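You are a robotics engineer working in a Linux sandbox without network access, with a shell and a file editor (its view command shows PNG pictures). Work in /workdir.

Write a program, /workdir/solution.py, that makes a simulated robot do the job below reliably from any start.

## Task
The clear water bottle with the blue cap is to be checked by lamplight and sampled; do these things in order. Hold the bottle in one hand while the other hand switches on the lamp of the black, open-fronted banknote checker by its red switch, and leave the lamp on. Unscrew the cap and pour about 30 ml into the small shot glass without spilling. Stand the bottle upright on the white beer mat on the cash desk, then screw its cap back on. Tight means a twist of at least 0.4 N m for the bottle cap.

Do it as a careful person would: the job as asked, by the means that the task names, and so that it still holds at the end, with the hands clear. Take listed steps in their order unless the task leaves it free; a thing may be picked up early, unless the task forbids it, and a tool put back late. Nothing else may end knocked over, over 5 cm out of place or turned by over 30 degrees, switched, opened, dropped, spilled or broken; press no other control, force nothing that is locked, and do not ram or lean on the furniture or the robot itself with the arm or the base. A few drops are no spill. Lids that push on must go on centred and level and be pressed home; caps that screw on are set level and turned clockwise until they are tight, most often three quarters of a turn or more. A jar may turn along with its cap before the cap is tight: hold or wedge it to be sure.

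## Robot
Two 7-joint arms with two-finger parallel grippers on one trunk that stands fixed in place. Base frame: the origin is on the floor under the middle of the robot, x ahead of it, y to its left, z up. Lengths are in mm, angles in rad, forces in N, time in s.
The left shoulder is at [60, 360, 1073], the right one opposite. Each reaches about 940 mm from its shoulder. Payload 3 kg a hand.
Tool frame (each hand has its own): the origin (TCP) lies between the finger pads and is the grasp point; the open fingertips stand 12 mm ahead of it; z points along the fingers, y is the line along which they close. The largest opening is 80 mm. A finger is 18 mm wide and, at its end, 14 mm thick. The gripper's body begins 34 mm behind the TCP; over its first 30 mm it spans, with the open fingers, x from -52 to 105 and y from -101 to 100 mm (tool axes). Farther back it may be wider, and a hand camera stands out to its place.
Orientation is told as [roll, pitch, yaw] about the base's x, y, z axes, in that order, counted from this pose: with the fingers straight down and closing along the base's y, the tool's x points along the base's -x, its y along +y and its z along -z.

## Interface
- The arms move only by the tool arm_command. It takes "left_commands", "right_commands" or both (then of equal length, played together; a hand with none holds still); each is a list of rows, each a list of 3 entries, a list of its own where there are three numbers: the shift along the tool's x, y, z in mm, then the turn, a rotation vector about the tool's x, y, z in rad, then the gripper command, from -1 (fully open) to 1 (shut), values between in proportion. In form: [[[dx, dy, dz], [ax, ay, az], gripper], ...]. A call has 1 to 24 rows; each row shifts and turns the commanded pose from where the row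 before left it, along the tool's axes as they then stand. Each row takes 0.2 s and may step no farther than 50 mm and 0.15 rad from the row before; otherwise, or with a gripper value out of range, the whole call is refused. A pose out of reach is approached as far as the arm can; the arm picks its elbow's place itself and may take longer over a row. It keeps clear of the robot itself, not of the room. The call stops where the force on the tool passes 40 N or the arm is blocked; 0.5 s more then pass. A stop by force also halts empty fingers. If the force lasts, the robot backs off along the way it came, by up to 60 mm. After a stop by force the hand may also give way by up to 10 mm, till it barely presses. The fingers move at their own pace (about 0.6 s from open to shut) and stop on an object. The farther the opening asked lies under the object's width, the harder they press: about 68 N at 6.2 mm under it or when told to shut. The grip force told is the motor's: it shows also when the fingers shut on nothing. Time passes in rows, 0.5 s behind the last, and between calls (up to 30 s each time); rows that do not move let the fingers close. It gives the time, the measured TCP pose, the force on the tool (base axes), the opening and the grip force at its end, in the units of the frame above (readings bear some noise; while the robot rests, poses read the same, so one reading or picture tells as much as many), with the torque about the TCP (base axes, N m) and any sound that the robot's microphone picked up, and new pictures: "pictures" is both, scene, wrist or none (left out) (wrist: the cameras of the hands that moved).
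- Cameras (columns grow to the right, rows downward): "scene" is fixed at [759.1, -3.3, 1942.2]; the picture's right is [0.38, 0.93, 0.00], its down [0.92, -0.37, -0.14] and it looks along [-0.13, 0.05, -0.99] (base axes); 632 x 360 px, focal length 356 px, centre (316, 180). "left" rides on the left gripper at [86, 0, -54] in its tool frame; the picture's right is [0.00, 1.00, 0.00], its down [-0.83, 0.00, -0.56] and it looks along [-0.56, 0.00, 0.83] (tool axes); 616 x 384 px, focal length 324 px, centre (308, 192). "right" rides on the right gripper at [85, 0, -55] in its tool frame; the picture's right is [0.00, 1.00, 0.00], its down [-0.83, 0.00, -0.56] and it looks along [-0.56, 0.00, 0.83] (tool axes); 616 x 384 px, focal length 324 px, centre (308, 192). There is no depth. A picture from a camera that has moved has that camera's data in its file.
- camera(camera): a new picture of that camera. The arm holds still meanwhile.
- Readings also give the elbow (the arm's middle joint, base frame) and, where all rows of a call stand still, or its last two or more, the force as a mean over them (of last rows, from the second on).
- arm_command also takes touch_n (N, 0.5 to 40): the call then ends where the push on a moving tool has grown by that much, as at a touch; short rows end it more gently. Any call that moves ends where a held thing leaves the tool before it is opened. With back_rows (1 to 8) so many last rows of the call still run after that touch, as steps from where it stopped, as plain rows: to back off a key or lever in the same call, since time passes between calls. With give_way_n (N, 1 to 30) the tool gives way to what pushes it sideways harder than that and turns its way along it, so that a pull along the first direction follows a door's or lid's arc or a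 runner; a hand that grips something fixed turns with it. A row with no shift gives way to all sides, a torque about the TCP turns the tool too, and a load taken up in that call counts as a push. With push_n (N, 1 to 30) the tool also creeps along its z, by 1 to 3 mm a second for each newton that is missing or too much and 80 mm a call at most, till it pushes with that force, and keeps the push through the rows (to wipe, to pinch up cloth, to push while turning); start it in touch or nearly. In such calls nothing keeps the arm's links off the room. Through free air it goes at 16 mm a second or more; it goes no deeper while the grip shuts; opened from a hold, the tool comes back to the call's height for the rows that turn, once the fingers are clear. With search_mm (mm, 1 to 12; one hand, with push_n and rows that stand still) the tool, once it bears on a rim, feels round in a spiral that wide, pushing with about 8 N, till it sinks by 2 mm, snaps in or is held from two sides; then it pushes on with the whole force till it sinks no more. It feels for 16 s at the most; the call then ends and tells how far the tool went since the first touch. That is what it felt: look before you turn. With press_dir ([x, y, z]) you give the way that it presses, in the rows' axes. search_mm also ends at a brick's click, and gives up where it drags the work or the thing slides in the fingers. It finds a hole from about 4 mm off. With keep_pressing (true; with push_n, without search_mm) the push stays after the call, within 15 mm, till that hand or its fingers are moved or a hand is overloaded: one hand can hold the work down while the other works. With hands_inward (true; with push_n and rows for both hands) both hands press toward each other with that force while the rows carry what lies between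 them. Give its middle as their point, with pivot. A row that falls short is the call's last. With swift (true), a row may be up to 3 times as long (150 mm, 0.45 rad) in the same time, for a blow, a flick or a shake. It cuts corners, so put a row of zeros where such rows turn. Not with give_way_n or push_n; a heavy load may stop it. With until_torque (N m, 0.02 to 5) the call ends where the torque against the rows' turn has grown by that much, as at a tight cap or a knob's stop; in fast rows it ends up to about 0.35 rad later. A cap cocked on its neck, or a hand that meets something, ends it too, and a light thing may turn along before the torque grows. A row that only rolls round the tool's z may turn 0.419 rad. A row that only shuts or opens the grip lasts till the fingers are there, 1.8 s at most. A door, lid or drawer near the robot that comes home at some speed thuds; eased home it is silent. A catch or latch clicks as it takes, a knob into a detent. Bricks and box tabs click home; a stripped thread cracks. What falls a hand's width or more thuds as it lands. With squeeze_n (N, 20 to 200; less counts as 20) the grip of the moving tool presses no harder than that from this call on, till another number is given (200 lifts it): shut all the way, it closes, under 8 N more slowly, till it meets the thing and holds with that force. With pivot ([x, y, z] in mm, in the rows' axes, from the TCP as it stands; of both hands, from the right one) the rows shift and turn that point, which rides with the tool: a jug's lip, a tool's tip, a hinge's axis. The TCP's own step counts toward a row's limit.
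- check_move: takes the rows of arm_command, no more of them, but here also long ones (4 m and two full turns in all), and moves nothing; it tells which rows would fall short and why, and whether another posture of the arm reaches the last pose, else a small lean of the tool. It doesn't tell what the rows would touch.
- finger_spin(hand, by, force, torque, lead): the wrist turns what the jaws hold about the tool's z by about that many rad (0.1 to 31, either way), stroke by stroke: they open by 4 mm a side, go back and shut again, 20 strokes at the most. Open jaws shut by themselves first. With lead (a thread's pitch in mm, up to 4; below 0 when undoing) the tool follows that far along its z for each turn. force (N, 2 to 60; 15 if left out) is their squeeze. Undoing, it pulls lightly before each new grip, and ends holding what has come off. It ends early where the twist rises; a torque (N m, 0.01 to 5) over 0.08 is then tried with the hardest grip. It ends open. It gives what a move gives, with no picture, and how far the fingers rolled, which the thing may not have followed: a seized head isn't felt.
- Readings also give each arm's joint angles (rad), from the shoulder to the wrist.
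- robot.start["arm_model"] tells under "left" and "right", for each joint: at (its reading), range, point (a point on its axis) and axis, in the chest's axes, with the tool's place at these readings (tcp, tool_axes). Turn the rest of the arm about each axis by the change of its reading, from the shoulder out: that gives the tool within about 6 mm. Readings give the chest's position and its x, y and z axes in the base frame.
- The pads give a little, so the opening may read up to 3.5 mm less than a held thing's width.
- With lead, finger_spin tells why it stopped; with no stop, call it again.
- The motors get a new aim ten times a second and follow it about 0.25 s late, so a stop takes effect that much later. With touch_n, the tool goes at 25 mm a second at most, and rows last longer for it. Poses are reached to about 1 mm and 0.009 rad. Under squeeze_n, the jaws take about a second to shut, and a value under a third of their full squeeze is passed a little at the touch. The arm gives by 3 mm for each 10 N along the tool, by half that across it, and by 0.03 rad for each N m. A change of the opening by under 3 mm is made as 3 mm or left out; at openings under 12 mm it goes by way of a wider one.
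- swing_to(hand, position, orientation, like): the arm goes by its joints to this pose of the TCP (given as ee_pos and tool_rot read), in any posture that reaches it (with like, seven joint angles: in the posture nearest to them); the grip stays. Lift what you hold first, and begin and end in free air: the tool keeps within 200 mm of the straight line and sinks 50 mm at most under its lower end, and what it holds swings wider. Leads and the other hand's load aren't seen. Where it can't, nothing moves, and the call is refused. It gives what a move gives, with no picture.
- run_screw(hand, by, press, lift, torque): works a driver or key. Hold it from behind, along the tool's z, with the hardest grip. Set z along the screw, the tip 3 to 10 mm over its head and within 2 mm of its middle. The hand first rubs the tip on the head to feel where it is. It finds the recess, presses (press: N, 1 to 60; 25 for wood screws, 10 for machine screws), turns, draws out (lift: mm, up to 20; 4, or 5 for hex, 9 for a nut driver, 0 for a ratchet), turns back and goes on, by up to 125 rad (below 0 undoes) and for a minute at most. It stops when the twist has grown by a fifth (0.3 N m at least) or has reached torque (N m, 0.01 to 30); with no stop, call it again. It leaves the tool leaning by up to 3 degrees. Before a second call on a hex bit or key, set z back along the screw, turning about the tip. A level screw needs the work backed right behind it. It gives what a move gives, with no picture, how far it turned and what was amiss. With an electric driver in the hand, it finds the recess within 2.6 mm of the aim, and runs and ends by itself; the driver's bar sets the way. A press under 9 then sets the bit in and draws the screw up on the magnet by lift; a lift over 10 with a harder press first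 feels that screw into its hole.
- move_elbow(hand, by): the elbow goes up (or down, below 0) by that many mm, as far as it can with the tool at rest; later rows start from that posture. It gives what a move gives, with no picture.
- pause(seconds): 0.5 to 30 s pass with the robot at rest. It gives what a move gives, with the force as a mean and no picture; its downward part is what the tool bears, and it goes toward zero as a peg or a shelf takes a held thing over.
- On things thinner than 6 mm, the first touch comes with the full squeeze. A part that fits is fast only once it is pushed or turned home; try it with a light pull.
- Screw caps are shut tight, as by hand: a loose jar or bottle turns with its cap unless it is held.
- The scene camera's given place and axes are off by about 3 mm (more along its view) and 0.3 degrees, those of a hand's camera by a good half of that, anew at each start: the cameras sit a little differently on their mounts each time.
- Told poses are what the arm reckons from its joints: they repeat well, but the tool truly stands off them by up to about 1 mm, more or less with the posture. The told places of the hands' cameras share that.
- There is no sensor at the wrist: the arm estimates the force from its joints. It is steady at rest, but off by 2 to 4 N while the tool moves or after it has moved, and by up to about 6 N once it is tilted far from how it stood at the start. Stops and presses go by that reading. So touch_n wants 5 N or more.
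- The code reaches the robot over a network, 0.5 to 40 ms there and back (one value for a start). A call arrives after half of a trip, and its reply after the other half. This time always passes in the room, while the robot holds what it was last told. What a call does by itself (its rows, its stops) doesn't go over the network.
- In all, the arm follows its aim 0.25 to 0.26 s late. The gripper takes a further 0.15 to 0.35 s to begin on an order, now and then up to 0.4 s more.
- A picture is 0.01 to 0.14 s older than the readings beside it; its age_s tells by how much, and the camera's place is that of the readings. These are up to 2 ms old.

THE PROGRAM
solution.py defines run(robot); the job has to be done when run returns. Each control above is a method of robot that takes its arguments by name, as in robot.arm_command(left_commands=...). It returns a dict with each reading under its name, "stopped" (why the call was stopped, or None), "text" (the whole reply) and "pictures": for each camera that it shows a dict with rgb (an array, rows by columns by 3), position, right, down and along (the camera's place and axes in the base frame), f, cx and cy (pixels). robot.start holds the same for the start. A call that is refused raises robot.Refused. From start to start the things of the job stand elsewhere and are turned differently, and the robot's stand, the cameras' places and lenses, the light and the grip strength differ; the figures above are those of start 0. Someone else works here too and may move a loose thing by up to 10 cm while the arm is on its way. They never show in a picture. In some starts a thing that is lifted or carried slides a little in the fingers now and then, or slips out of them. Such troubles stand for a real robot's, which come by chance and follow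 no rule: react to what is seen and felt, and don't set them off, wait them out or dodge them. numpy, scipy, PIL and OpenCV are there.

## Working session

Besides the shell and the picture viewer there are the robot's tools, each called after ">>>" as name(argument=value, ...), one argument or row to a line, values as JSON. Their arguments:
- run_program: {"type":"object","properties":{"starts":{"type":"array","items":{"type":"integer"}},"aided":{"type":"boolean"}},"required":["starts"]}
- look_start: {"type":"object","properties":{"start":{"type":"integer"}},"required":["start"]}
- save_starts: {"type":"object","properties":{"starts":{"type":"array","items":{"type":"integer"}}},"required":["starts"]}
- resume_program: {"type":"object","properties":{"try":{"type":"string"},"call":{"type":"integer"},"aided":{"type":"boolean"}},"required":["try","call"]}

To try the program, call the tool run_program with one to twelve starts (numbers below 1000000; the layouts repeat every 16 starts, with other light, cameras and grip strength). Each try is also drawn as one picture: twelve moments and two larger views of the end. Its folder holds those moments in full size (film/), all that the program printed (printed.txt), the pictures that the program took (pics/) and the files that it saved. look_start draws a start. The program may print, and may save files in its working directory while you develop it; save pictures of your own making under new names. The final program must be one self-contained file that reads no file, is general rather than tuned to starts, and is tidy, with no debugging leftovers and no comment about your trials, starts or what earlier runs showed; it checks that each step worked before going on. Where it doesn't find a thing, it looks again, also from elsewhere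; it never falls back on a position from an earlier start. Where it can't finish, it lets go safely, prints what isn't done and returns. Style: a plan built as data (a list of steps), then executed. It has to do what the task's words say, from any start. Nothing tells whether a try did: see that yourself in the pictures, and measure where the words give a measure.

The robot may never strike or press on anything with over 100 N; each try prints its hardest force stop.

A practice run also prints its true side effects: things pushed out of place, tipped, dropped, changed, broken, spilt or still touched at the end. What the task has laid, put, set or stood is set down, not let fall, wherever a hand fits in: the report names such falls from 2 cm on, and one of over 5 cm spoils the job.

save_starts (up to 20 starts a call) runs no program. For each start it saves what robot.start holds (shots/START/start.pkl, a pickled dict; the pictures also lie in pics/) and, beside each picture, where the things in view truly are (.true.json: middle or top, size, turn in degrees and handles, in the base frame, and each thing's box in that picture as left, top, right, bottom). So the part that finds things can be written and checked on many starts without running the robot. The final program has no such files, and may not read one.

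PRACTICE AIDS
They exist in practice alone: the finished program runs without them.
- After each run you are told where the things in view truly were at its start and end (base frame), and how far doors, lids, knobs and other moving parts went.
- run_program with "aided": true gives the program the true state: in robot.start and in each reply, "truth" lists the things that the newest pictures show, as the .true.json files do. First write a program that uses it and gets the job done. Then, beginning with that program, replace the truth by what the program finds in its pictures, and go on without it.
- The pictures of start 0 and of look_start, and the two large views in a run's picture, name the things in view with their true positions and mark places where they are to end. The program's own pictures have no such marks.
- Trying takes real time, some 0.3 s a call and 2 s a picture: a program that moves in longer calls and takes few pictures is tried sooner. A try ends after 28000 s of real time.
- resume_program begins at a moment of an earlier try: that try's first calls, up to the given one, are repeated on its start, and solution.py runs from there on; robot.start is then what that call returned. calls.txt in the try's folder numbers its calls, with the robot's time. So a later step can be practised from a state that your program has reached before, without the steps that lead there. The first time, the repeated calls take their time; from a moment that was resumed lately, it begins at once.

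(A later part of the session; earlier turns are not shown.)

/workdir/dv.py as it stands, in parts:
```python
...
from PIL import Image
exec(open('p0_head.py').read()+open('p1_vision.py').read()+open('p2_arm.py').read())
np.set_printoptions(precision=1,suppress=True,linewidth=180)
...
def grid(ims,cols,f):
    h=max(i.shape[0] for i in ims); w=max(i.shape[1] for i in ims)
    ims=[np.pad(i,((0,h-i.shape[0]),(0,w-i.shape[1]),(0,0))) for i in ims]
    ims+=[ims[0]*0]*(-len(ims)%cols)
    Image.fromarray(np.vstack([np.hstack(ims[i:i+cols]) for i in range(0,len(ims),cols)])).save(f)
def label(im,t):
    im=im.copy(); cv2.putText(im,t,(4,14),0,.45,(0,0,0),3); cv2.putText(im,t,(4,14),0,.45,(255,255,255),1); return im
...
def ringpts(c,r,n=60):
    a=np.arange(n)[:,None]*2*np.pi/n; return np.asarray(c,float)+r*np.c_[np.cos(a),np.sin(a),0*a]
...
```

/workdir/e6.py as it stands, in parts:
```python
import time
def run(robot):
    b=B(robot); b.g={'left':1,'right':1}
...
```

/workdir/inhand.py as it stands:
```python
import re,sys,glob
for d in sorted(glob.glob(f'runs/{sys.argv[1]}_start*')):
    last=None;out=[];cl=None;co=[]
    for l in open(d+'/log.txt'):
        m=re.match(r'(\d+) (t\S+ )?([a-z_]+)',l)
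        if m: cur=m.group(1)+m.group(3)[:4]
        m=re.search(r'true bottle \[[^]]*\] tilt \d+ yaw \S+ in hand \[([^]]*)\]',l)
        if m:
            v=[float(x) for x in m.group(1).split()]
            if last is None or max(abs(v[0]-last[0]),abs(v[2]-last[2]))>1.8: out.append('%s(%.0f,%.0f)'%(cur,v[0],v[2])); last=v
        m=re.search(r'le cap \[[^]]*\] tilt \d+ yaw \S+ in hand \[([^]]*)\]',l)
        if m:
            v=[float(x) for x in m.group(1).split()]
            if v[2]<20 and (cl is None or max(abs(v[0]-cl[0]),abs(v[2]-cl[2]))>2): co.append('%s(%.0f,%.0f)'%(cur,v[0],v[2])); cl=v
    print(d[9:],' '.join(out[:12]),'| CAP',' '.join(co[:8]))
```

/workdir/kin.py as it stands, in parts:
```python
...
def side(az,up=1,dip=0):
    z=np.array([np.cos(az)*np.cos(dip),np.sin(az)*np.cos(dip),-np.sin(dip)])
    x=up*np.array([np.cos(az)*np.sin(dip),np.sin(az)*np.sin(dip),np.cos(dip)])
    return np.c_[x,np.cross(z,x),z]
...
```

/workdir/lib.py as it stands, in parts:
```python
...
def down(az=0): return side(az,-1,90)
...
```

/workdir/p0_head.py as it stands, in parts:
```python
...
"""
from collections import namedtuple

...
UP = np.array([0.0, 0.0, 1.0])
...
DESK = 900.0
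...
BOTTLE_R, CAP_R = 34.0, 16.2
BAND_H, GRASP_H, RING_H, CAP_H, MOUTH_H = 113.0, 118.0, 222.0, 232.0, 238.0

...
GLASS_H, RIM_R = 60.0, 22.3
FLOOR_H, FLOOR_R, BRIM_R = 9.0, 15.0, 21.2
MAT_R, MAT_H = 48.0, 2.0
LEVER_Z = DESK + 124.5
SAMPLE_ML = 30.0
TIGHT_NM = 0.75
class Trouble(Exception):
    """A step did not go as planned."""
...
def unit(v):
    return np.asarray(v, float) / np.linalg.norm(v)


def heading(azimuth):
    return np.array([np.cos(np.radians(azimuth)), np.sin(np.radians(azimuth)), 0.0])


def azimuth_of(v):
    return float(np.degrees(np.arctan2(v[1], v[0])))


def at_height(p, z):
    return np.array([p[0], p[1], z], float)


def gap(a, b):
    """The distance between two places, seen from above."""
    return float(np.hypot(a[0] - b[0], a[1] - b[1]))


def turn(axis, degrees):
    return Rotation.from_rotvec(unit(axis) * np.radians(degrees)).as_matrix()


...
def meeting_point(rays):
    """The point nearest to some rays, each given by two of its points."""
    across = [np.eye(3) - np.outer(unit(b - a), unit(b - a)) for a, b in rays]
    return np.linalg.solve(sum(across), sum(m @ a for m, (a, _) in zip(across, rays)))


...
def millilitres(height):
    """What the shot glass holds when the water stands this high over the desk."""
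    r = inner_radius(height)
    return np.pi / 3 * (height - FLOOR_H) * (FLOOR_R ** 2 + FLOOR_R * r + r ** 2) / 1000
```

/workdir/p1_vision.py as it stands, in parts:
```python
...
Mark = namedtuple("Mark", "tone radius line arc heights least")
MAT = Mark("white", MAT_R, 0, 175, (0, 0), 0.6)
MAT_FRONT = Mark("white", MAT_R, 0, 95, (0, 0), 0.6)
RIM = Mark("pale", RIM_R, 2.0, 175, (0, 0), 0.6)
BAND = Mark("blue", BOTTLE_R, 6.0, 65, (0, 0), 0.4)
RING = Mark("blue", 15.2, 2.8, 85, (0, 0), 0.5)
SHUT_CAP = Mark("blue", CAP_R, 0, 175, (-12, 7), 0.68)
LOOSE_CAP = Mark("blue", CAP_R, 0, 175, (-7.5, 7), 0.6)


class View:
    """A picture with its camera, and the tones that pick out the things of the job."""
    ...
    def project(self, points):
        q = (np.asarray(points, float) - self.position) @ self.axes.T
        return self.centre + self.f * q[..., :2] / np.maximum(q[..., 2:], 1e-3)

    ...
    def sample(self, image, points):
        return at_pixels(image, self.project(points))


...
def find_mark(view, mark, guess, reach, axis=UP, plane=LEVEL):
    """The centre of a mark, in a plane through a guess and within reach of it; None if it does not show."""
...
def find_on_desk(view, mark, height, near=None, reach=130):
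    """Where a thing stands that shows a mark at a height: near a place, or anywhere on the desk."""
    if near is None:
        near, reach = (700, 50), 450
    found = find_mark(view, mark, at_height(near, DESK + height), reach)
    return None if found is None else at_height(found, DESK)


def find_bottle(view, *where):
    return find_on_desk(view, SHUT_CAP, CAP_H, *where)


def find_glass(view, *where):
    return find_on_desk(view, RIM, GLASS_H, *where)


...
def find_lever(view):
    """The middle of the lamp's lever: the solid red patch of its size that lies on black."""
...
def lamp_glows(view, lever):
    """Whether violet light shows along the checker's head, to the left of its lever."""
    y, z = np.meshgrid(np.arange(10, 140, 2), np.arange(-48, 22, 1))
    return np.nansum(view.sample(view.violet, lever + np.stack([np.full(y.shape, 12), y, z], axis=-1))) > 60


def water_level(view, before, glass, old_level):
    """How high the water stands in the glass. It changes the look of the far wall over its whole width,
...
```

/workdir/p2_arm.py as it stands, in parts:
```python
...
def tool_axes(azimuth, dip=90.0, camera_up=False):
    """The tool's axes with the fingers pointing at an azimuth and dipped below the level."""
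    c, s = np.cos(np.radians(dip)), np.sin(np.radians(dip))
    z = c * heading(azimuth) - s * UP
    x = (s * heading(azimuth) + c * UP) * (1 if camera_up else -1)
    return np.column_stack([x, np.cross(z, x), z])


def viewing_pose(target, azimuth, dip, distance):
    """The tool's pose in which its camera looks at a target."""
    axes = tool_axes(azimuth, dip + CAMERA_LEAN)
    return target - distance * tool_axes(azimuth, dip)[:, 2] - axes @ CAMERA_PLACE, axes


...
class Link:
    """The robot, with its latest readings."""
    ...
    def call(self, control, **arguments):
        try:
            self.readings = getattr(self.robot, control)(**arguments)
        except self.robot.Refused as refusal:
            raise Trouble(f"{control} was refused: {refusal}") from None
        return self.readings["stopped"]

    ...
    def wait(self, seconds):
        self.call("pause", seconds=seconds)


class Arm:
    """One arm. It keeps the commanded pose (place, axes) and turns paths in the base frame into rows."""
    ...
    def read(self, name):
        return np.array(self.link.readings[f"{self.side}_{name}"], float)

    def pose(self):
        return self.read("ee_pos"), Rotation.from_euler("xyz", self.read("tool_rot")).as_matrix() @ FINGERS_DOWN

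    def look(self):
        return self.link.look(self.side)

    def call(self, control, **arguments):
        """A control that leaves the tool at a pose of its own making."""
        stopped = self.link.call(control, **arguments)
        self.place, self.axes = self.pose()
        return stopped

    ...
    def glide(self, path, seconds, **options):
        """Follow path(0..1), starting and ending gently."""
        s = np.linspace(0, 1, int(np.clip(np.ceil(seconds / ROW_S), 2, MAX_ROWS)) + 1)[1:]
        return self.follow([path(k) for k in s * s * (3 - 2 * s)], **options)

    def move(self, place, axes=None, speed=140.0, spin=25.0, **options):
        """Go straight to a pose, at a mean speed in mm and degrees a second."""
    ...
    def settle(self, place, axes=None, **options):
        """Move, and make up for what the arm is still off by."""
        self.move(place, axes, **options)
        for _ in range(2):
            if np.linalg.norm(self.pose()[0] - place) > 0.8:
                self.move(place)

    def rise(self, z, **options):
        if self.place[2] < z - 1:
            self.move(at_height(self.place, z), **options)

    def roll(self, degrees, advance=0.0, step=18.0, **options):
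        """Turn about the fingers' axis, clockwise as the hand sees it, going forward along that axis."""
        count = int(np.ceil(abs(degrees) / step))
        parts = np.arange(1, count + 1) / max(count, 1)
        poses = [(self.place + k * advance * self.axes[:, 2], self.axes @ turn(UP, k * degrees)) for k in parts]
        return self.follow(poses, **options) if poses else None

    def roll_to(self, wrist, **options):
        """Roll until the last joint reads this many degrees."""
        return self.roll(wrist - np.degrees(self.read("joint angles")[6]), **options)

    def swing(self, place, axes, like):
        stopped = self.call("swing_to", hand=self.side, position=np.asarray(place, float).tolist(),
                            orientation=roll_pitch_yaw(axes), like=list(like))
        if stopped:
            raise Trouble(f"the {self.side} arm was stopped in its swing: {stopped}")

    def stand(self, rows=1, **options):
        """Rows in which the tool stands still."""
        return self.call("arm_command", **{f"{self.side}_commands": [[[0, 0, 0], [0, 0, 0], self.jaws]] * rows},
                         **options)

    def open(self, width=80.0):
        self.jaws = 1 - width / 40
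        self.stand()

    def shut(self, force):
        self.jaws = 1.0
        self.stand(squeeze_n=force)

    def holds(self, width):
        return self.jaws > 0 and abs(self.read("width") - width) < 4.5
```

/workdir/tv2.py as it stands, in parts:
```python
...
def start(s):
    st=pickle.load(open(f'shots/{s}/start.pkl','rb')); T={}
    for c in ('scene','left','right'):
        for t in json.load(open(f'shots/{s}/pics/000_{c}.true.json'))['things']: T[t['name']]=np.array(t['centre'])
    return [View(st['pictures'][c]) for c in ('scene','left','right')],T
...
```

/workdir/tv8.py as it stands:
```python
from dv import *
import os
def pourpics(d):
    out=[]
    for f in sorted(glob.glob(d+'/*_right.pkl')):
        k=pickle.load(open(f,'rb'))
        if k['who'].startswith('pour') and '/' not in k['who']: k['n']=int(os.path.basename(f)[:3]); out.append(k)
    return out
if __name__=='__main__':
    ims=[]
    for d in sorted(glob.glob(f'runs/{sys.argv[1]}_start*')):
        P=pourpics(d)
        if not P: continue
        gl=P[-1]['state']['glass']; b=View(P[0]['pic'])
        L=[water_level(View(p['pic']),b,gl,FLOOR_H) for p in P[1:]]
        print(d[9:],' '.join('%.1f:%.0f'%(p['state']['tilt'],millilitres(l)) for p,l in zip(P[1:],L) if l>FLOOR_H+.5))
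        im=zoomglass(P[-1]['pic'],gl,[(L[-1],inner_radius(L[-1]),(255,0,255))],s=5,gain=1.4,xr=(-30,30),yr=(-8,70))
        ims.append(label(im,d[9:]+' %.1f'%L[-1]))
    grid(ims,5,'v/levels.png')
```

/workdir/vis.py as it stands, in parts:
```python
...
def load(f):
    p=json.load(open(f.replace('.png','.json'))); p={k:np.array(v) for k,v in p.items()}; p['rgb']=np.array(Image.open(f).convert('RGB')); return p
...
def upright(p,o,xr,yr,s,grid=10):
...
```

View /workdir/v/side.png

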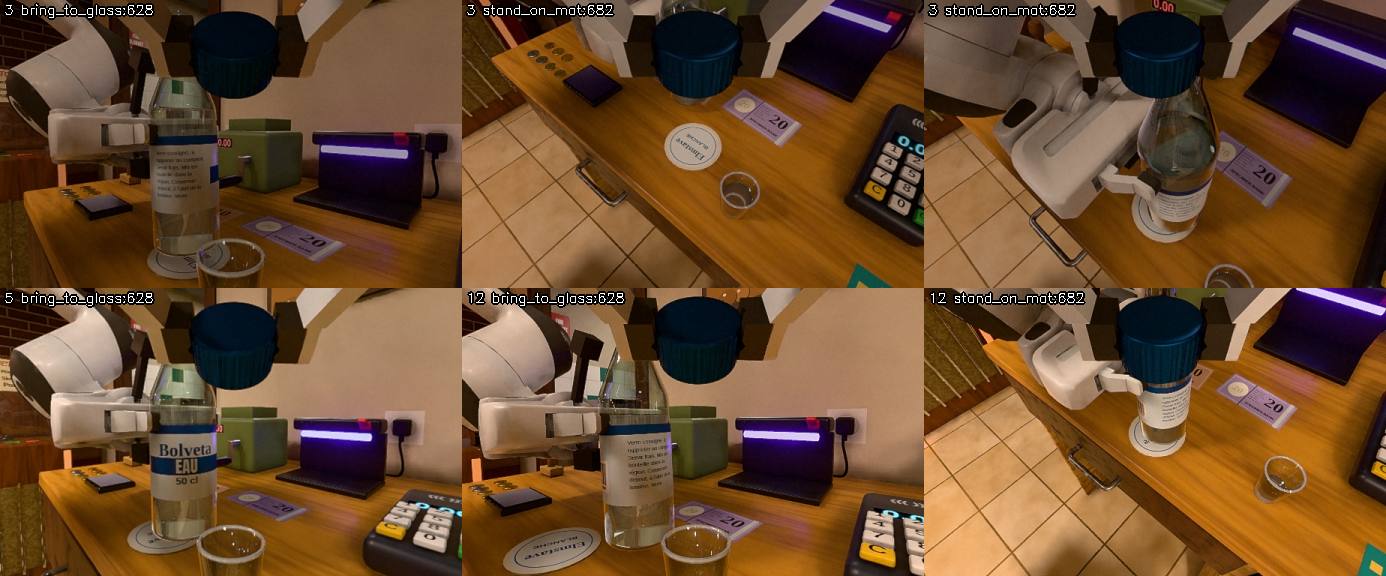

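```bash
cd /workdir && for s in 1 3 4 5 6 7 8 9 10 12 14 15; do echo -n "$s: "; awk '/^[0-9]/{n=$1} n>=5&&n<=16' runs/012_start$s/log.txt | grep "find " | sed 's/.*find \([A-Z_]*\) .*score/\1/; s/  */ /g' | tr '\n' ' '; grep "find MAT " runs/012_start$s/log.txt | tail -n +2 | sed 's/.*score/MAT/; s/  */ /g'| head -4 | tr '\n' ' '; echo; done
cat > tv12.py <<'E'
from dv import *
ims=[]
for s in (12,4,8):
    for n in (10,13):
        f=glob.glob(f'runs/012_start{s}/{n:03d}_left.pkl')
        if not f: continue
        d=pickle.load(open(f[0],'rb')); b=np.array(d['truth']['water bottle']['centre']); b[2]=DESK+BAND_H
        im=np.ascontiguousarray(d['pic']['rgb']).copy(); v=View(d['pic'])
        for u in v.project(ringpts(b,34,40)): cv2.circle(im,(int(round(u[0])),int(round(u[1]))),1,(255,0,255),-1)
        ims.append(label(im[:,170:450],'%d %d'%(s,n)))
grid(ims,6,'v/band.png')
E
python3 tv12.py
```

```text
1: SHUT_CAP 0.94 err [-0.9 -2.4 0. ] BAND 0.71 err [-3. 1. 0.] BAND 0.65 err [-2.3 0.1 0. ] 
3: SHUT_CAP 0.96 err [-1.8 1. 0. ] BAND 0.69 err [-2.8 4.3 0. ] BAND 0.64 err [-2.6 3.6 0. ] MAT 0.49 err  MAT 0.20 err  MAT 0.65 err [70.8 79.5 0. ] MAT 0.90 err [ 1.3 -1.1 0. ] 
4: SHUT_CAP 0.97 err [-1.7 0.3 0. ] BAND 0.77 err [-3.2 3.2 0. ] BAND 0.69 err [-3.3 3.4 0. ] MAT 0.88 err [-1.9 1.9 0. ] 
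5: SHUT_CAP 0.99 err [ 2.7 -1.4 0. ] BAND 0.87 err [0.4 0.3 0. ] BAND 0.75 err [0.2 0.8 0. ] MAT 0.41 err  MAT 0.19 err  MAT 0.53 err  MAT 0.40 err  
6: SHUT_CAP 0.99 err [ 0.8 -0. 0. ] BAND 0.75 err [-1.7 2.8 0. ] BAND 0.70 err [-1.6 2.9 0. ] MAT 0.56 err  MAT 0.19 err  MAT 0.46 err  MAT 0.53 err  
7: SHUT_CAP 0.98 err [ 2.2 -1.2 0. ] BAND 0.89 err [-1. 1.3 0. ] BAND 0.76 err [-1.4 1.7 0. ] MAT 0.97 err [0. 1.7 0. ] 
8: SHUT_CAP 0.96 err [ 3.2 -4.2 0. ] BAND 0.81 err [ 1.8 -1.8 0. ] BAND 0.66 err [ 1.5 -1.2 0. ] MAT 0.77 err [ 1. -0.3 0. ] 
9: SHUT_CAP 0.98 err [-0.2 0.5 0. ] BAND 0.85 err [-3.4 3. 0. ] BAND 0.83 err [-2. 2. 0.] MAT 0.47 err  MAT 0.16 err  MAT 0.48 err  MAT 0.45 err  
10: SHUT_CAP 0.92 err [ 3.1 -4. 0. ] BAND 0.91 err [-0.6 -1.5 0. ] BAND 0.59 err [-0.5 -1.5 0. ] 
12: SHUT_CAP 1.00 err [-2.2 2.7 0. ] BAND 0.83 err [-5.4 5.7 0. ] BAND 0.75 err [-4.1 4.5 0. ] MAT 0.74 err [ 0.5 -0.6 0. ] 
14: SHUT_CAP 0.98 err [-1.9 -0.2 0. ] BAND 0.75 err [-2.8 3.2 0. ] BAND 0.68 err [-3.1 3.7 0. ] MAT 0.94 err [-0.9 -0.2 0. ] 
15: SHUT_CAP 1.00 err [ 1. -0.6 0. ] BAND 0.77 err [-0.2 3.1 0. ] BAND 0.71 err [-0.1 2.4 0. ] MAT 0.96 err [3.3 1.4 0. ] 
```

View /workdir/v/band.png

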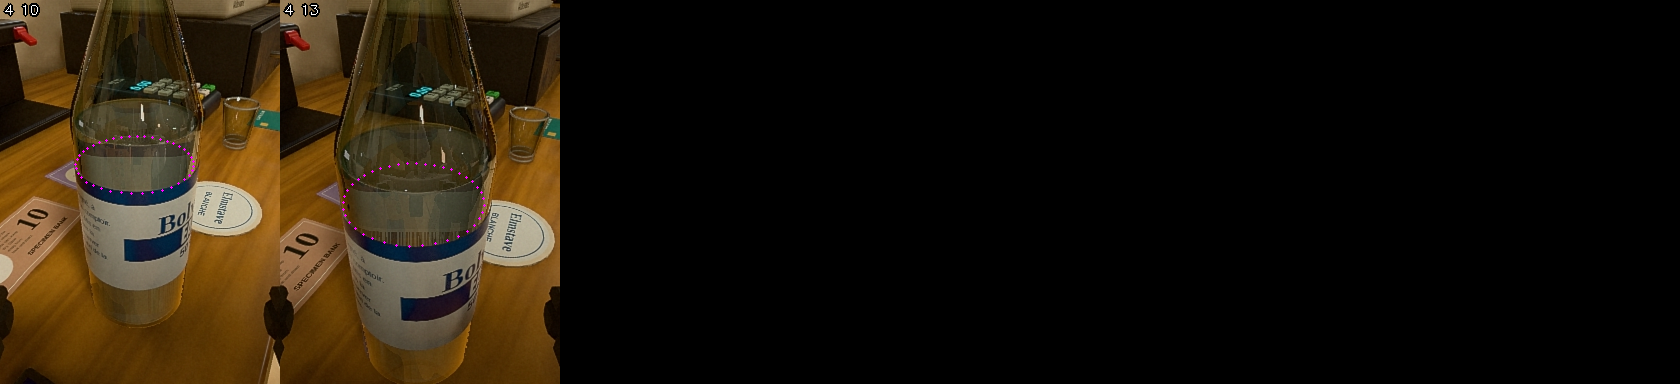

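```bash
cd /workdir && cp p3_job.py p3_old.py && cat > p3_job.py <<'E'


# ---------------------------------------------------------------- the job

LEFT_SHOULDER = np.array([60.0, 360.0, 1073.0])
STATION = np.array([370.0, -150.0])
LOOKOUTS = (((480, -200, 1280), 15), ((480, -20, 1300), 30), ((560, -260, 1260), 45), ((440, -60, 1330), -10))

# Postures for swing_to: a level left hand, a right hand pointing down, and a right hand at the switch
# with its wrist held high over the glass.
SIDEWAYS = (-0.3, 0.55, 0.5, 2.0, 1.8, 1.0, 0.6)
DOWNWARD = (0.1, -0.1, 0.2, 1.7, 0.0, 1.6, 0.2)
REACHING = (0.4, 1.0, -0.3, 1.0, 0.8, 0.45, -0.5)

# The last joint's readings between which the right hand turns the cap.
WOUND, UNWOUND = 100.0, -190.0

# Where the neck's ring lies in the left tool's frame with a good grip, and how far the cap's middle
# stands ahead of the right tool.
NECK_IN_HAND = np.array([RING_H - GRASP_H, 0.0, 2.5])
CAP_AHEAD = 3.5

CARRY_AZIMUTH, POUR_AZIMUTH = -85.0, -105.0
LOW, HIGH, OVER_BOTTLE = DESK + 26, DESK + GLASS_H + 35, DESK + 315
DRY_TILT, LAST_TILT = 68.0, 100.0


class Job:
    """What is known of the desk, and the steps that work on it."""

    def __init__(self, robot):
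        self.link = Link(robot)
        self.left, self.right = Arm(self.link, "left"), Arm(self.link, "right")
        self.first_views = [View(robot.start["pictures"][c]) for c in ("right", "left", "scene")]
        self.bottle = self.glass = self.mat = self.lever = None
        self.neck = NECK_IN_HAND
        self.tilt = 0.0
        self.capped = True
        self.level = FLOOR_H

    # ---- looking

    def seek(self, what, find, views=()):
        """Where a thing is: in the given views, as the cameras stand, or from one lookout after another."""
        def fresh_views():
            yield from views
            yield from (self.link.look(camera) for camera in ("scene", "left"))
            for place, azimuth in LOOKOUTS:
                self.right.rise(OVER_BOTTLE)
                self.right.swing(place, tool_axes(azimuth), DOWNWARD)
                yield from (self.link.look(camera) for camera in ("right", "scene"))

        for view in fresh_views():
            place = find(view)
            if place is not None:
                return place
        raise Trouble(f"the {what} is not to be seen")

    def view_of(self, target, dip, distance):
        """A picture of a point from the right camera, which keeps to the robot's side of the desk."""
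        away = target[:2] - STATION
        distance = max(distance, min(np.linalg.norm(away) / np.cos(np.radians(dip)), 1.8 * distance))
        self.right.move(*viewing_pose(target, azimuth_of(away), dip, distance), speed=180, spin=30)
        return self.right.look()

    def survey(self):
        self.bottle = self.seek("bottle", lambda view: find_bottle(view, True), self.first_views)
        self.glass = self.seek("shot glass", find_glass, self.first_views)
        self.mat = self.seek("beer mat", find_mat, self.first_views)
        self.lever = self.seek("lamp's switch", find_lever, self.first_views)

    def check_glass(self):
        """See where the glass stands now, so that the bottle can pass it."""
        view = self.view_of(self.glass + GLASS_H * UP, 45, 330)
        self.glass = self.seek("shot glass", lambda view: find_glass(view, self.glass), [view])

    # ---- the bottle in the left hand

    def on_bottle(self, height):
        """The point of the held bottle's axis at a height over its base."""
        place, axes = self.left.pose()
        return place + axes @ (self.neck + [height - RING_H, 0, 0])

    def hand_pose(self, point, height, azimuth=CARRY_AZIMUTH, tilt=0.0):
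        """The left tool's pose that puts the bottle's axis, at a height over its base, on a point."""
        axes = turn(np.cross(UP, heading(POUR_AZIMUTH)), tilt) @ tool_axes(azimuth, 0, camera_up=True)
        return point - axes @ (self.neck + [height - RING_H, 0, 0]), axes

    def note_top(self, point, height):
        """Take over where the held bottle's axis was seen at a height over its base."""
        self.neck = self.neck + self.left.pose()[1].T @ (point - self.on_bottle(height))

    def measure_grip(self, view):
        """See where the bottle's top is, between the planes of the finger pads."""
        mark, height = top_mark(self.capped)
        axes = self.left.pose()[1]
        top = find_mark(view, mark, self.on_bottle(height), 40, axes[:, 0], axes.T[[0, 2]])
        if top is not None:
            self.note_top(top, height)
        return top

    def grasp_pose(self, back, lift=0.0):
        """The left tool's pose some way before the standing bottle, coming from the desk's free side."""
        azimuth = azimuth_of(self.bottle - LEFT_SHOULDER) - np.interp(self.bottle[0], [650, 730], [40, 30])
        place, axes = self.hand_pose(self.bottle + lift * UP, 0, max(azimuth, CARRY_AZIMUTH))
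        return place - back * axes[:, 2], axes

    def pick_up(self):
        if self.left.place[2] < OVER_BOTTLE:
            self.clear_left()
            self.bottle = self.seek("bottle", lambda view: find_bottle(view, self.capped, self.bottle, 200))
        self.left.open()
        self.left.swing(*self.grasp_pose(120, 310), SIDEWAYS)
        for _ in range(3):
            self.left.move(*self.grasp_pose(120, 170))
            seen = find_bottle(self.left.look(), self.capped, self.bottle)
            if seen is None:
                raise Trouble("the bottle is not where it was")
            moved, self.bottle = gap(seen, self.bottle), seen
            if moved < 15:
                break
        for back in (110, 65):
            self.left.move(*self.grasp_pose(back))
            seen = find_on_desk(self.left.look(), BAND, BAND_H, self.bottle, 15)
            if seen is None:
                raise Trouble("the bottle is not in front of the hand")
            self.bottle = seen
        self.left.move(*self.grasp_pose(0), speed=60)
        self.grip_bottle()

    def grip_bottle(self):
        self.left.shut()
        if not self.left.holds(2 * BOTTLE_R):
            raise Trouble("the fingers did not shut on the bottle")

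    def set_down(self):
        """Lower the bottle until it stands, and open the fingers round it."""
        self.bottle = at_height(self.on_bottle(0), DESK)
        if self.left.read("width") > 15:
            lowest = at_height(self.left.place, DESK + GRASP_H - 15)
            if not self.left.move(lowest, speed=10, touch_n=5):
                raise Trouble("the bottle does not come to stand")
        self.left.open()
        self.neck = NECK_IN_HAND

    def regrip(self):
        self.set_down()
        self.left.move(*self.hand_pose(self.bottle, 0, azimuth_of(self.left.axes[:, 2])), speed=30)
        self.grip_bottle()

    def hold_bottle(self):
        """Have the bottle well in the left hand and clear of the desk, picking it up or gripping it anew."""
        if not self.left.holds(2 * BOTTLE_R):
            self.pick_up()
        for _ in range(4):
            self.left.rise(self.left.place[2] + LOW - self.on_bottle(0)[2], speed=30)
            if not self.left.holds(2 * BOTTLE_R):
                raise Trouble("the bottle has slipped out of the fingers")
            view = self.view_of(self.on_bottle(RING_H), 15, 270)
            self.seek("held bottle", self.measure_grip, [view])
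            if np.linalg.norm(self.neck - NECK_IN_HAND) < 8:
                return
            self.regrip()
        raise Trouble("the bottle keeps sliding in the fingers")

    def carry(self, place, azimuth=CARRY_AZIMUTH):
        """Carry the upright bottle to above a place: low, by the desk's clear front, and over the glass."""
        base = self.on_bottle(0)
        way = [base, at_height(place, LOW)]
        if base[0] > 720 and gap(base, place) > 60:
            way.insert(1, at_height((700, base[1]), LOW))
        passed = np.vstack([np.linspace(a, b, 40) for a, b in zip(way, way[1:])])
        z = HIGH if min(gap(p, self.glass) for p in passed) < BOTTLE_R + RIM_R + 20 else LOW
        stops = [(at_height(p, z), azimuth_of(self.left.axes[:, 2])) for p in way[:-1]]
        for stop, facing in stops + [(at_height(place, z), azimuth), (way[-1], azimuth)]:
            if np.linalg.norm(stop - self.on_bottle(0)) > 5:
                self.left.move(*self.hand_pose(stop, 0, facing), speed=110 if self.capped else 70)

    def clear_left(self):
        if self.left.jaws > 0:
            self.set_down()
        if self.left.place[2] < OVER_BOTTLE:
            self.left.move(self.left.place - 100 * heading(azimuth_of(self.left.axes[:, 2])), speed=80)
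            self.left.rise(DESK + 420)

    def clear_right(self):
        """Take the right hand away from where it worked, with its wrist unwound."""
        if self.capped and self.right.jaws > 0:
            self.right.open(56)
        if self.right.place[2] < DESK + 200:
            self.right.move(self.right.place - 50 * self.right.axes[:, 2], speed=80)
        self.right.rise(OVER_BOTTLE, speed=80)
        if abs(self.right.wrist()) > 60:
            self.right.roll_to(0)
        if self.right.place[0] > 500:
            self.right.move((480, min(self.right.place[1], -150), self.right.place[2]))

    # ---- the lamp

    def light_lamp(self):
        axes = tool_axes(20, 40)

        def finger_at(ahead, z):
            """The tool's place with its fingers' upper front edge so far past the lever's middle."""
            return at_height(self.lever + [ahead, 0, 0], z) - 15 * heading(20)

        self.right.rise(OVER_BOTTLE)
        self.right.swing(finger_at(-100, LEVER_Z + 110), axes, REACHING)
        self.right.shut(40)
        self.carry(self.lever + [-210, 150, 0], -70)
        for extra in (0, 3, 6, 9, 12):
            view = self.right.look()
            if lamp_glows(view, self.lever):
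                break
            lever = find_lever(view)
            if lever is None:
                self.lever = self.seek("lamp's switch", find_lever)
                raise Trouble("the switch is not where it was")
            self.lever = lever
            if not self.left.holds(2 * BOTTLE_R):
                raise Trouble("the bottle has slipped out of the fingers")
            self.right.move(finger_at(-48, LEVER_Z - 27), axes)
            self.right.move(finger_at(-5 + extra / 2, LEVER_Z - 27), speed=40)
            self.right.move(finger_at(-5 + extra / 2, LEVER_Z - 20), speed=20)
            self.right.move(finger_at(-8 + extra / 2, LEVER_Z - 2 + extra), speed=15, touch_n=12)
            self.right.move(finger_at(-48, LEVER_Z - 6), speed=50)
            self.right.move(finger_at(-100, LEVER_Z + 110), axes)
        else:
            raise Trouble("the lamp does not light")
        self.right.move(LOOKOUTS[0][0], tool_axes(20))
        self.right.swing(LOOKOUTS[0][0], tool_axes(30), DOWNWARD)

    # ---- the cap

    def sight_top(self, wrists):
        """Go over the bottle and see its top from two sides, so that the error of the camera's mount cancels."""
        mark, height = top_mark(self.capped)
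        guess = self.on_bottle(height)
        self.right.rise(guess[2] + 62)
        self.right.move(guess + 62 * UP, tool_axes(30))
        rays = []
        for wrist in wrists:
            self.right.roll_to(wrist)
            view = self.right.look()
            found = find_mark(view, mark, guess, 30)
            if found is None:
                raise Trouble("the top of the bottle is not to be seen")
            rays.append((view.position, found))
        top = meeting_point(rays)
        self.note_top(top, height)
        return top

    def unscrew(self):
        spots = [np.array([600.0, y, DESK]) for y in sorted(range(-120, 121, 10), key=abs)]
        self.carry(next(spot for spot in spots if gap(spot, self.glass) > 110))
        self.hold_bottle()
        self.right.open(56)
        cap = self.sight_top((WOUND - 180, WOUND))
        self.right.settle(cap + 30 * UP, self.right.plumb())
        self.right.move(cap + CAP_AHEAD * UP, speed=30)
        self.right.shut()
        if not self.right.holds(2 * CAP_R):
            raise Trouble("the fingers did not shut on the cap")
        self.right.roll(-180, advance=-1.5, step=12)
        for _ in range(2):
            self.right.call("finger_spin", hand="right", by=-12, force=30, lead=-3)
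            if self.right.holds(2 * CAP_R):
                break
        self.right.shut()
        if self.right.move(self.right.place + 16 * UP, speed=20, touch_n=10) or not self.right.holds(2 * CAP_R):
            raise Trouble("the cap has not come off")
        self.capped = False
        self.clear_right()

    # ---- the sample

    def pouring_pose(self, tilt):
        """The mouth nears the glass as the bottle tilts, and stays as low as the bottle's heel allows."""
        t = np.radians(tilt)
        clearance = np.interp(tilt, [0, 40, DRY_TILT], [LOW, LOW, DESK + 16])
        z = max(DESK + GLASS_H + 24, clearance + MOUTH_H * np.cos(t) + BOTTLE_R * np.sin(t))
        short = np.interp(tilt, [0, DRY_TILT], [110, 3])
        return self.hand_pose(at_height(self.glass, z) - short * heading(POUR_AZIMUTH), MOUTH_H, tilt=tilt)

    def tilt_to(self, tilt, seconds):
        start, self.tilt = self.tilt, tilt
        self.left.glide(lambda k: self.pouring_pose(start + k * (tilt - start)), seconds)

    def watching_pose(self, height):
        """The right camera beside the glass, clear of the bottle, looking nearly level at a height over it."""
        return viewing_pose(self.glass + height * UP, np.interp(self.glass[0], [600, 650], [45, 27]), 4, 165)

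    def see_glass(self, view):
        glass = find_glass(view, self.glass, 20)
        if glass is None:
            raise Trouble("the shot glass is not where it was")
        self.glass = glass

    def bring_to_glass(self):
        """Tilt the bottle toward the glass, short of pouring, until its neck is seen where it should be."""
        self.carry(self.glass - 110 * heading(POUR_AZIMUTH))
        self.hold_bottle()
        self.right.move(*self.watching_pose(135))
        self.see_glass(self.right.look())
        self.left.move(*self.pouring_pose(0), speed=40)
        self.tilt_to(35, 3)
        self.tilt_to(DRY_TILT, 4)
        for _ in range(3):
            view = self.right.look()
            self.see_glass(view)
            if self.measure_grip(view) is None or np.linalg.norm(self.neck - NECK_IN_HAND) > 14:
                raise Trouble("the bottle has slid in the fingers")
            before = self.left.place
            self.left.move(*self.pouring_pose(self.tilt), speed=10, spin=4)
            if np.linalg.norm(self.left.place - before) < 8:
                return
        raise Trouble("the bottle's mouth does not come over the glass")

    def run_water(self, measure):
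        """Tilt on by little steps whenever no water runs, until what is on its way makes up the sample."""
        readings = [measure()] * 4
        while readings[-1] + 0.7 * (readings[-1] - readings[-3]) < SAMPLE_ML - 0.5:
            if self.tilt > LAST_TILT:
                raise Trouble("no water comes")
            if readings[-1] - readings[-4] < 1.5:
                self.tilt_to(self.tilt + (0.6 if readings[-1] < 4 else 0.25), 0.4)
            time.sleep(0.3)
            readings.append(min(measure(), readings[-1] + 8))
        self.tilt_to(self.tilt - 6, 0.8)

    def pour(self):
        if millilitres(self.level) > SAMPLE_ML - 5:
            return
        self.bring_to_glass()
        self.right.move(*self.watching_pose(82))
        before, old_level = self.right.look(), self.level

        def measure():
            view = self.right.look()
            if find_on_desk(view, LOW_RIM, GLASS_H, self.glass, 6) is None:
                raise Trouble("the shot glass is not where it was")
            self.level = water_level(view, before, self.glass, old_level)
            return millilitres(self.level)

        for _ in range(3):
            self.run_water(measure)
            self.link.wait(1.5)
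            if measure() > SAMPLE_ML - 5:
                break
            self.tilt_to(self.tilt + 5, 3)
        else:
            raise Trouble("the sample is too small")
        print(f"The glass holds about {millilitres(self.level):.0f} ml.")
        self.upend()
        self.clear_right()

    def upend(self):
        """Bring a tilted bottle upright."""
        for tilt in (45, 0):
            if self.tilt > tilt:
                self.tilt_to(tilt, 3)

    # ---- the mat

    def mat_under_bottle(self):
        return find_on_desk(self.view_of(self.mat, 40, 380), MAT_FRONT, MAT_H, self.on_bottle(0), 20)

    def stand_on_mat(self):
        self.carry(self.mat)
        self.hold_bottle()
        mat = self.mat_under_bottle()
        if mat is None:
            self.carry((600, max(self.mat[1] + 190, self.glass[1] + 110)))
            self.mat = self.seek("beer mat", find_mat, [self.view_of(self.mat, 55, 400)])
            raise Trouble("the beer mat is not where it was")
        self.mat = mat
        self.left.settle(*self.hand_pose(at_height(mat, LOW), 0), speed=40)
        self.regrip()
        mat = self.mat_under_bottle()
        if mat is None or gap(mat, self.bottle) > 10:
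            raise Trouble("the bottle does not stand in the middle of the beer mat")

    def start_thread(self):
        """Set the cap on the neck and turn it most of the way down."""
        ring = self.sight_top((UNWOUND + 180, UNWOUND))
        seat = DESK + MAT_H + CAP_H + 3 + CAP_AHEAD
        self.right.settle(at_height(ring, seat + 24), self.right.plumb(), speed=30)
        if not self.right.move(at_height(ring, seat - 8), speed=12, touch_n=5):
            raise Trouble("the cap does not meet the neck")
        if self.right.place[2] > seat + 6:
            self.right.stand(5, push_n=6, search_mm=7)
        self.right.roll(240, step=12, push_n=5, until_torque=0.5)
        if self.right.wrist() < UNWOUND + 180:
            self.right.roll_to(UNWOUND, advance=-3)
            raise Trouble("the cap sits askew")
        if not self.right.move(self.right.place + 10 * UP, speed=10, touch_n=7):
            raise Trouble("the cap has not caught its thread")
        self.capped = True

    def screw_on(self):
        if self.capped:
            self.right.open(56)
            self.right.settle(self.sight_top((WOUND - 180, WOUND)) + CAP_AHEAD * UP, self.right.plumb(), speed=30)
        else:
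            self.start_thread()
        for _ in range(5):
            self.right.open(44)
            self.right.roll_to(WOUND - 100)
            self.right.shut()
            if not self.right.holds(2 * CAP_R):
                raise Trouble("the fingers did not shut on the cap")
            if self.right.roll(100, step=5, until_torque=TIGHT_NM) and self.right.wrist() < WOUND - 80:
                return
        raise Trouble("the cap does not get tight")

    def clear_hands(self):
        self.clear_right()
        self.left.open()
        self.clear_left()
        top = find_bottle(self.view_of(self.mat + CAP_H * UP, 40, 300), True, self.mat, 30)
        if top is None or gap(top, self.mat) > 20:
            raise Trouble("the shut bottle is not to be seen on the beer mat")

    # ---- when something goes wrong

    def recover(self):
        self.upend()
        self.clear_right()

    def let_go(self):
        pass


# ---------------------------------------------------------------- the plan

Step = namedtuple("Step", "name do needs")
READY_TO_CARRY = (Job.hold_bottle, Job.check_glass)

PLAN = [
    Step("find the bottle, the glass, the mat and the switch", Job.survey, ()),
    Step("hold the bottle and switch on the lamp", Job.light_lamp, READY_TO_CARRY),
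    Step("unscrew the cap", Job.unscrew, READY_TO_CARRY),
    Step("pour the sample", Job.pour, READY_TO_CARRY),
    Step("stand the bottle on the mat", Job.stand_on_mat, READY_TO_CARRY),
    Step("screw the cap on", Job.screw_on, ()),
    Step("clear the hands", Job.clear_hands, ()),
]
ATTEMPTS = 4


def carry_out(job, step):
    """Try a step until it has worked, and tell whether it has."""
    for attempt in range(ATTEMPTS):
        try:
            if attempt:
                job.recover()
            for need in step.needs:
                need(job)
            step.do(job)
            return True
        except Trouble as trouble:
            print(f"{step.name}: {trouble}")
    return False


def run(robot):
    job = Job(robot)
    for index, step in enumerate(PLAN):
        if not carry_out(job, step):
            job.let_go()
            print("Not done: " + "; ".join(rest.name for rest in PLAN[index:]))
            return
    print("Done.")
E
python3 - <<'E'
s=open('p0_head.py').read()
s=s.replace("113.0, 118.0, 222.0","111.0, 118.0, 222.0").replace("from collections import namedtuple","import time\nfrom collections import namedtuple")
open('p0_head.py','w').write(s)
s=open('p1_vision.py').read()
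s=s.replace('''MAT = Mark("white", MAT_R, 0, 175, (0, 0), 0.6)
MAT_FRONT = Mark("white", MAT_R, 0, 95, (0, 0), 0.6)
RIM = Mark("pale", RIM_R, 2.0, 175, (0, 0), 0.6)
BAND = Mark("blue", BOTTLE_R, 6.0, 65, (0, 0), 0.4)
''','''MAT = Mark("white", MAT_R, 0, 175, (0, 0), 0.72)
MAT_FRONT = Mark("white", MAT_R, 0, 95, (0, 0), 0.6)
RIM = Mark("pale", RIM_R, 2.0, 175, (0, 0), 0.58)
LOW_RIM = Mark("pale", RIM_R, 2.0, 175, (0, 0), 0.3)
BAND = Mark("blue", BOTTLE_R, 8.0, 65, (0, 0), 0.4)
''').replace('''LOOSE_CAP = Mark("blue", CAP_R, 0, 175, (-7.5, 7), 0.6)
''','')
s=s.replace('''def find_bottle(view, *where):
    return find_on_desk(view, SHUT_CAP, CAP_H, *where)
''','''def top_mark(capped):
    """The mark on the bottle's top, and its height over the bottle's base."""
    return (SHUT_CAP, CAP_H) if capped else (RING, RING_H)


def find_bottle(view, capped, *where):
    return find_on_desk(view, *top_mark(capped), *where)
''')
open('p1_vision.py','w').write(s)
s=open('p2_arm.py').read()
s=s.replace('''    def look(self):
        return self.link.look(self.side)
''','''    def wrist(self):
        """The last joint's reading."""
        return np.degrees(self.read("joint angles")[6])

    def plumb(self):
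        """The tool's axes as they are turned now, with the fingers straight down."""
        return tool_axes(azimuth_of(-self.axes[:, 0]))

    def look(self):
        return self.link.look(self.side)
''')
s=s.replace('''        """Roll until the last joint reads this many degrees."""
        return self.roll(wrist - np.degrees(self.read("joint angles")[6]), **options)''','''        return self.roll(wrist - self.wrist(), **options)''')
s=s.replace("def shut(self, force):","def shut(self, force=200):")
open('p2_arm.py','w').write(s)
E
cat > tv13.py <<'E'
from tv8 import *
for d in sorted(glob.glob('runs/012_start*')):
    P=pourpics(d); out=[]
    if P:
        gl=P[-1]['state']['glass']; sc=[]; off=[]
        for p in P[::6]+P[-6:]:
            v=View(p['pic']); find_on_desk(v,LOW_RIM,GLASS_H,gl,6); sc.append(v.score)
        for dx,dy in ((30,0),(0,30),(0,-30),(-30,0),(20,-40)):
            find_on_desk(v,LOW_RIM,GLASS_H,gl+[dx,dy,0],6); off.append(v.score)
        out=['rim %.2f..%.2f off %.2f'%(min(sc),max(sc),max(off))]
    for f in sorted(glob.glob(d+'/*_left.pkl'))[1:3]:
        k=pickle.load(open(f,'rb')); b=np.array(k['truth']['water bottle']['centre']); v=View(k['pic'])
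        r=find_on_desk(v,BAND,BAND_H,b+[2,2,0],15); out.append('band %.2f along %.1f'%(v.score,(r-b)[:2]@unit((b-v.position)[:2])))
    print(d[9:],*out)
E
python3 tv13.py
```

```text
start1 band 0.74 along 0.5 band 0.67 along 0.8
start10 band 0.94 along 2.7 band 0.62 along 2.3
start12 rim 0.79..0.87 off 0.34 band 0.88 along -4.8 band 0.78 along -3.9
start14 rim 0.77..0.87 off 0.20 band 0.78 along -1.4 band 0.71 along -2.9
start15 rim 0.74..0.83 off 0.28 band 0.80 along 0.1 band 0.72 along -0.3
start3 rim 0.63..0.73 off 0.20 band 0.72 along -2.1 band 0.67 along -2.4
start4 rim 0.76..0.79 off 0.21 band 0.80 along -1.6 band 0.71 along -2.8
start5 rim 0.35..0.48 off 0.08 band 0.91 along 2.8 band 0.78 along 1.7
start6 rim 0.47..0.59 off 0.22 band 0.79 along -0.6 band 0.71 along -1.6
start7 rim 0.83..0.88 off 0.15 band 0.93 along 0.9 band 0.79 along -0.4
start8 rim 0.89..0.95 off 0.14 band 0.83 along 4.9 band 0.66 along 3.5
start9 rim 0.53..0.64 off 0.21 band 0.89 along -1.6 band 0.87 along -0.5
```

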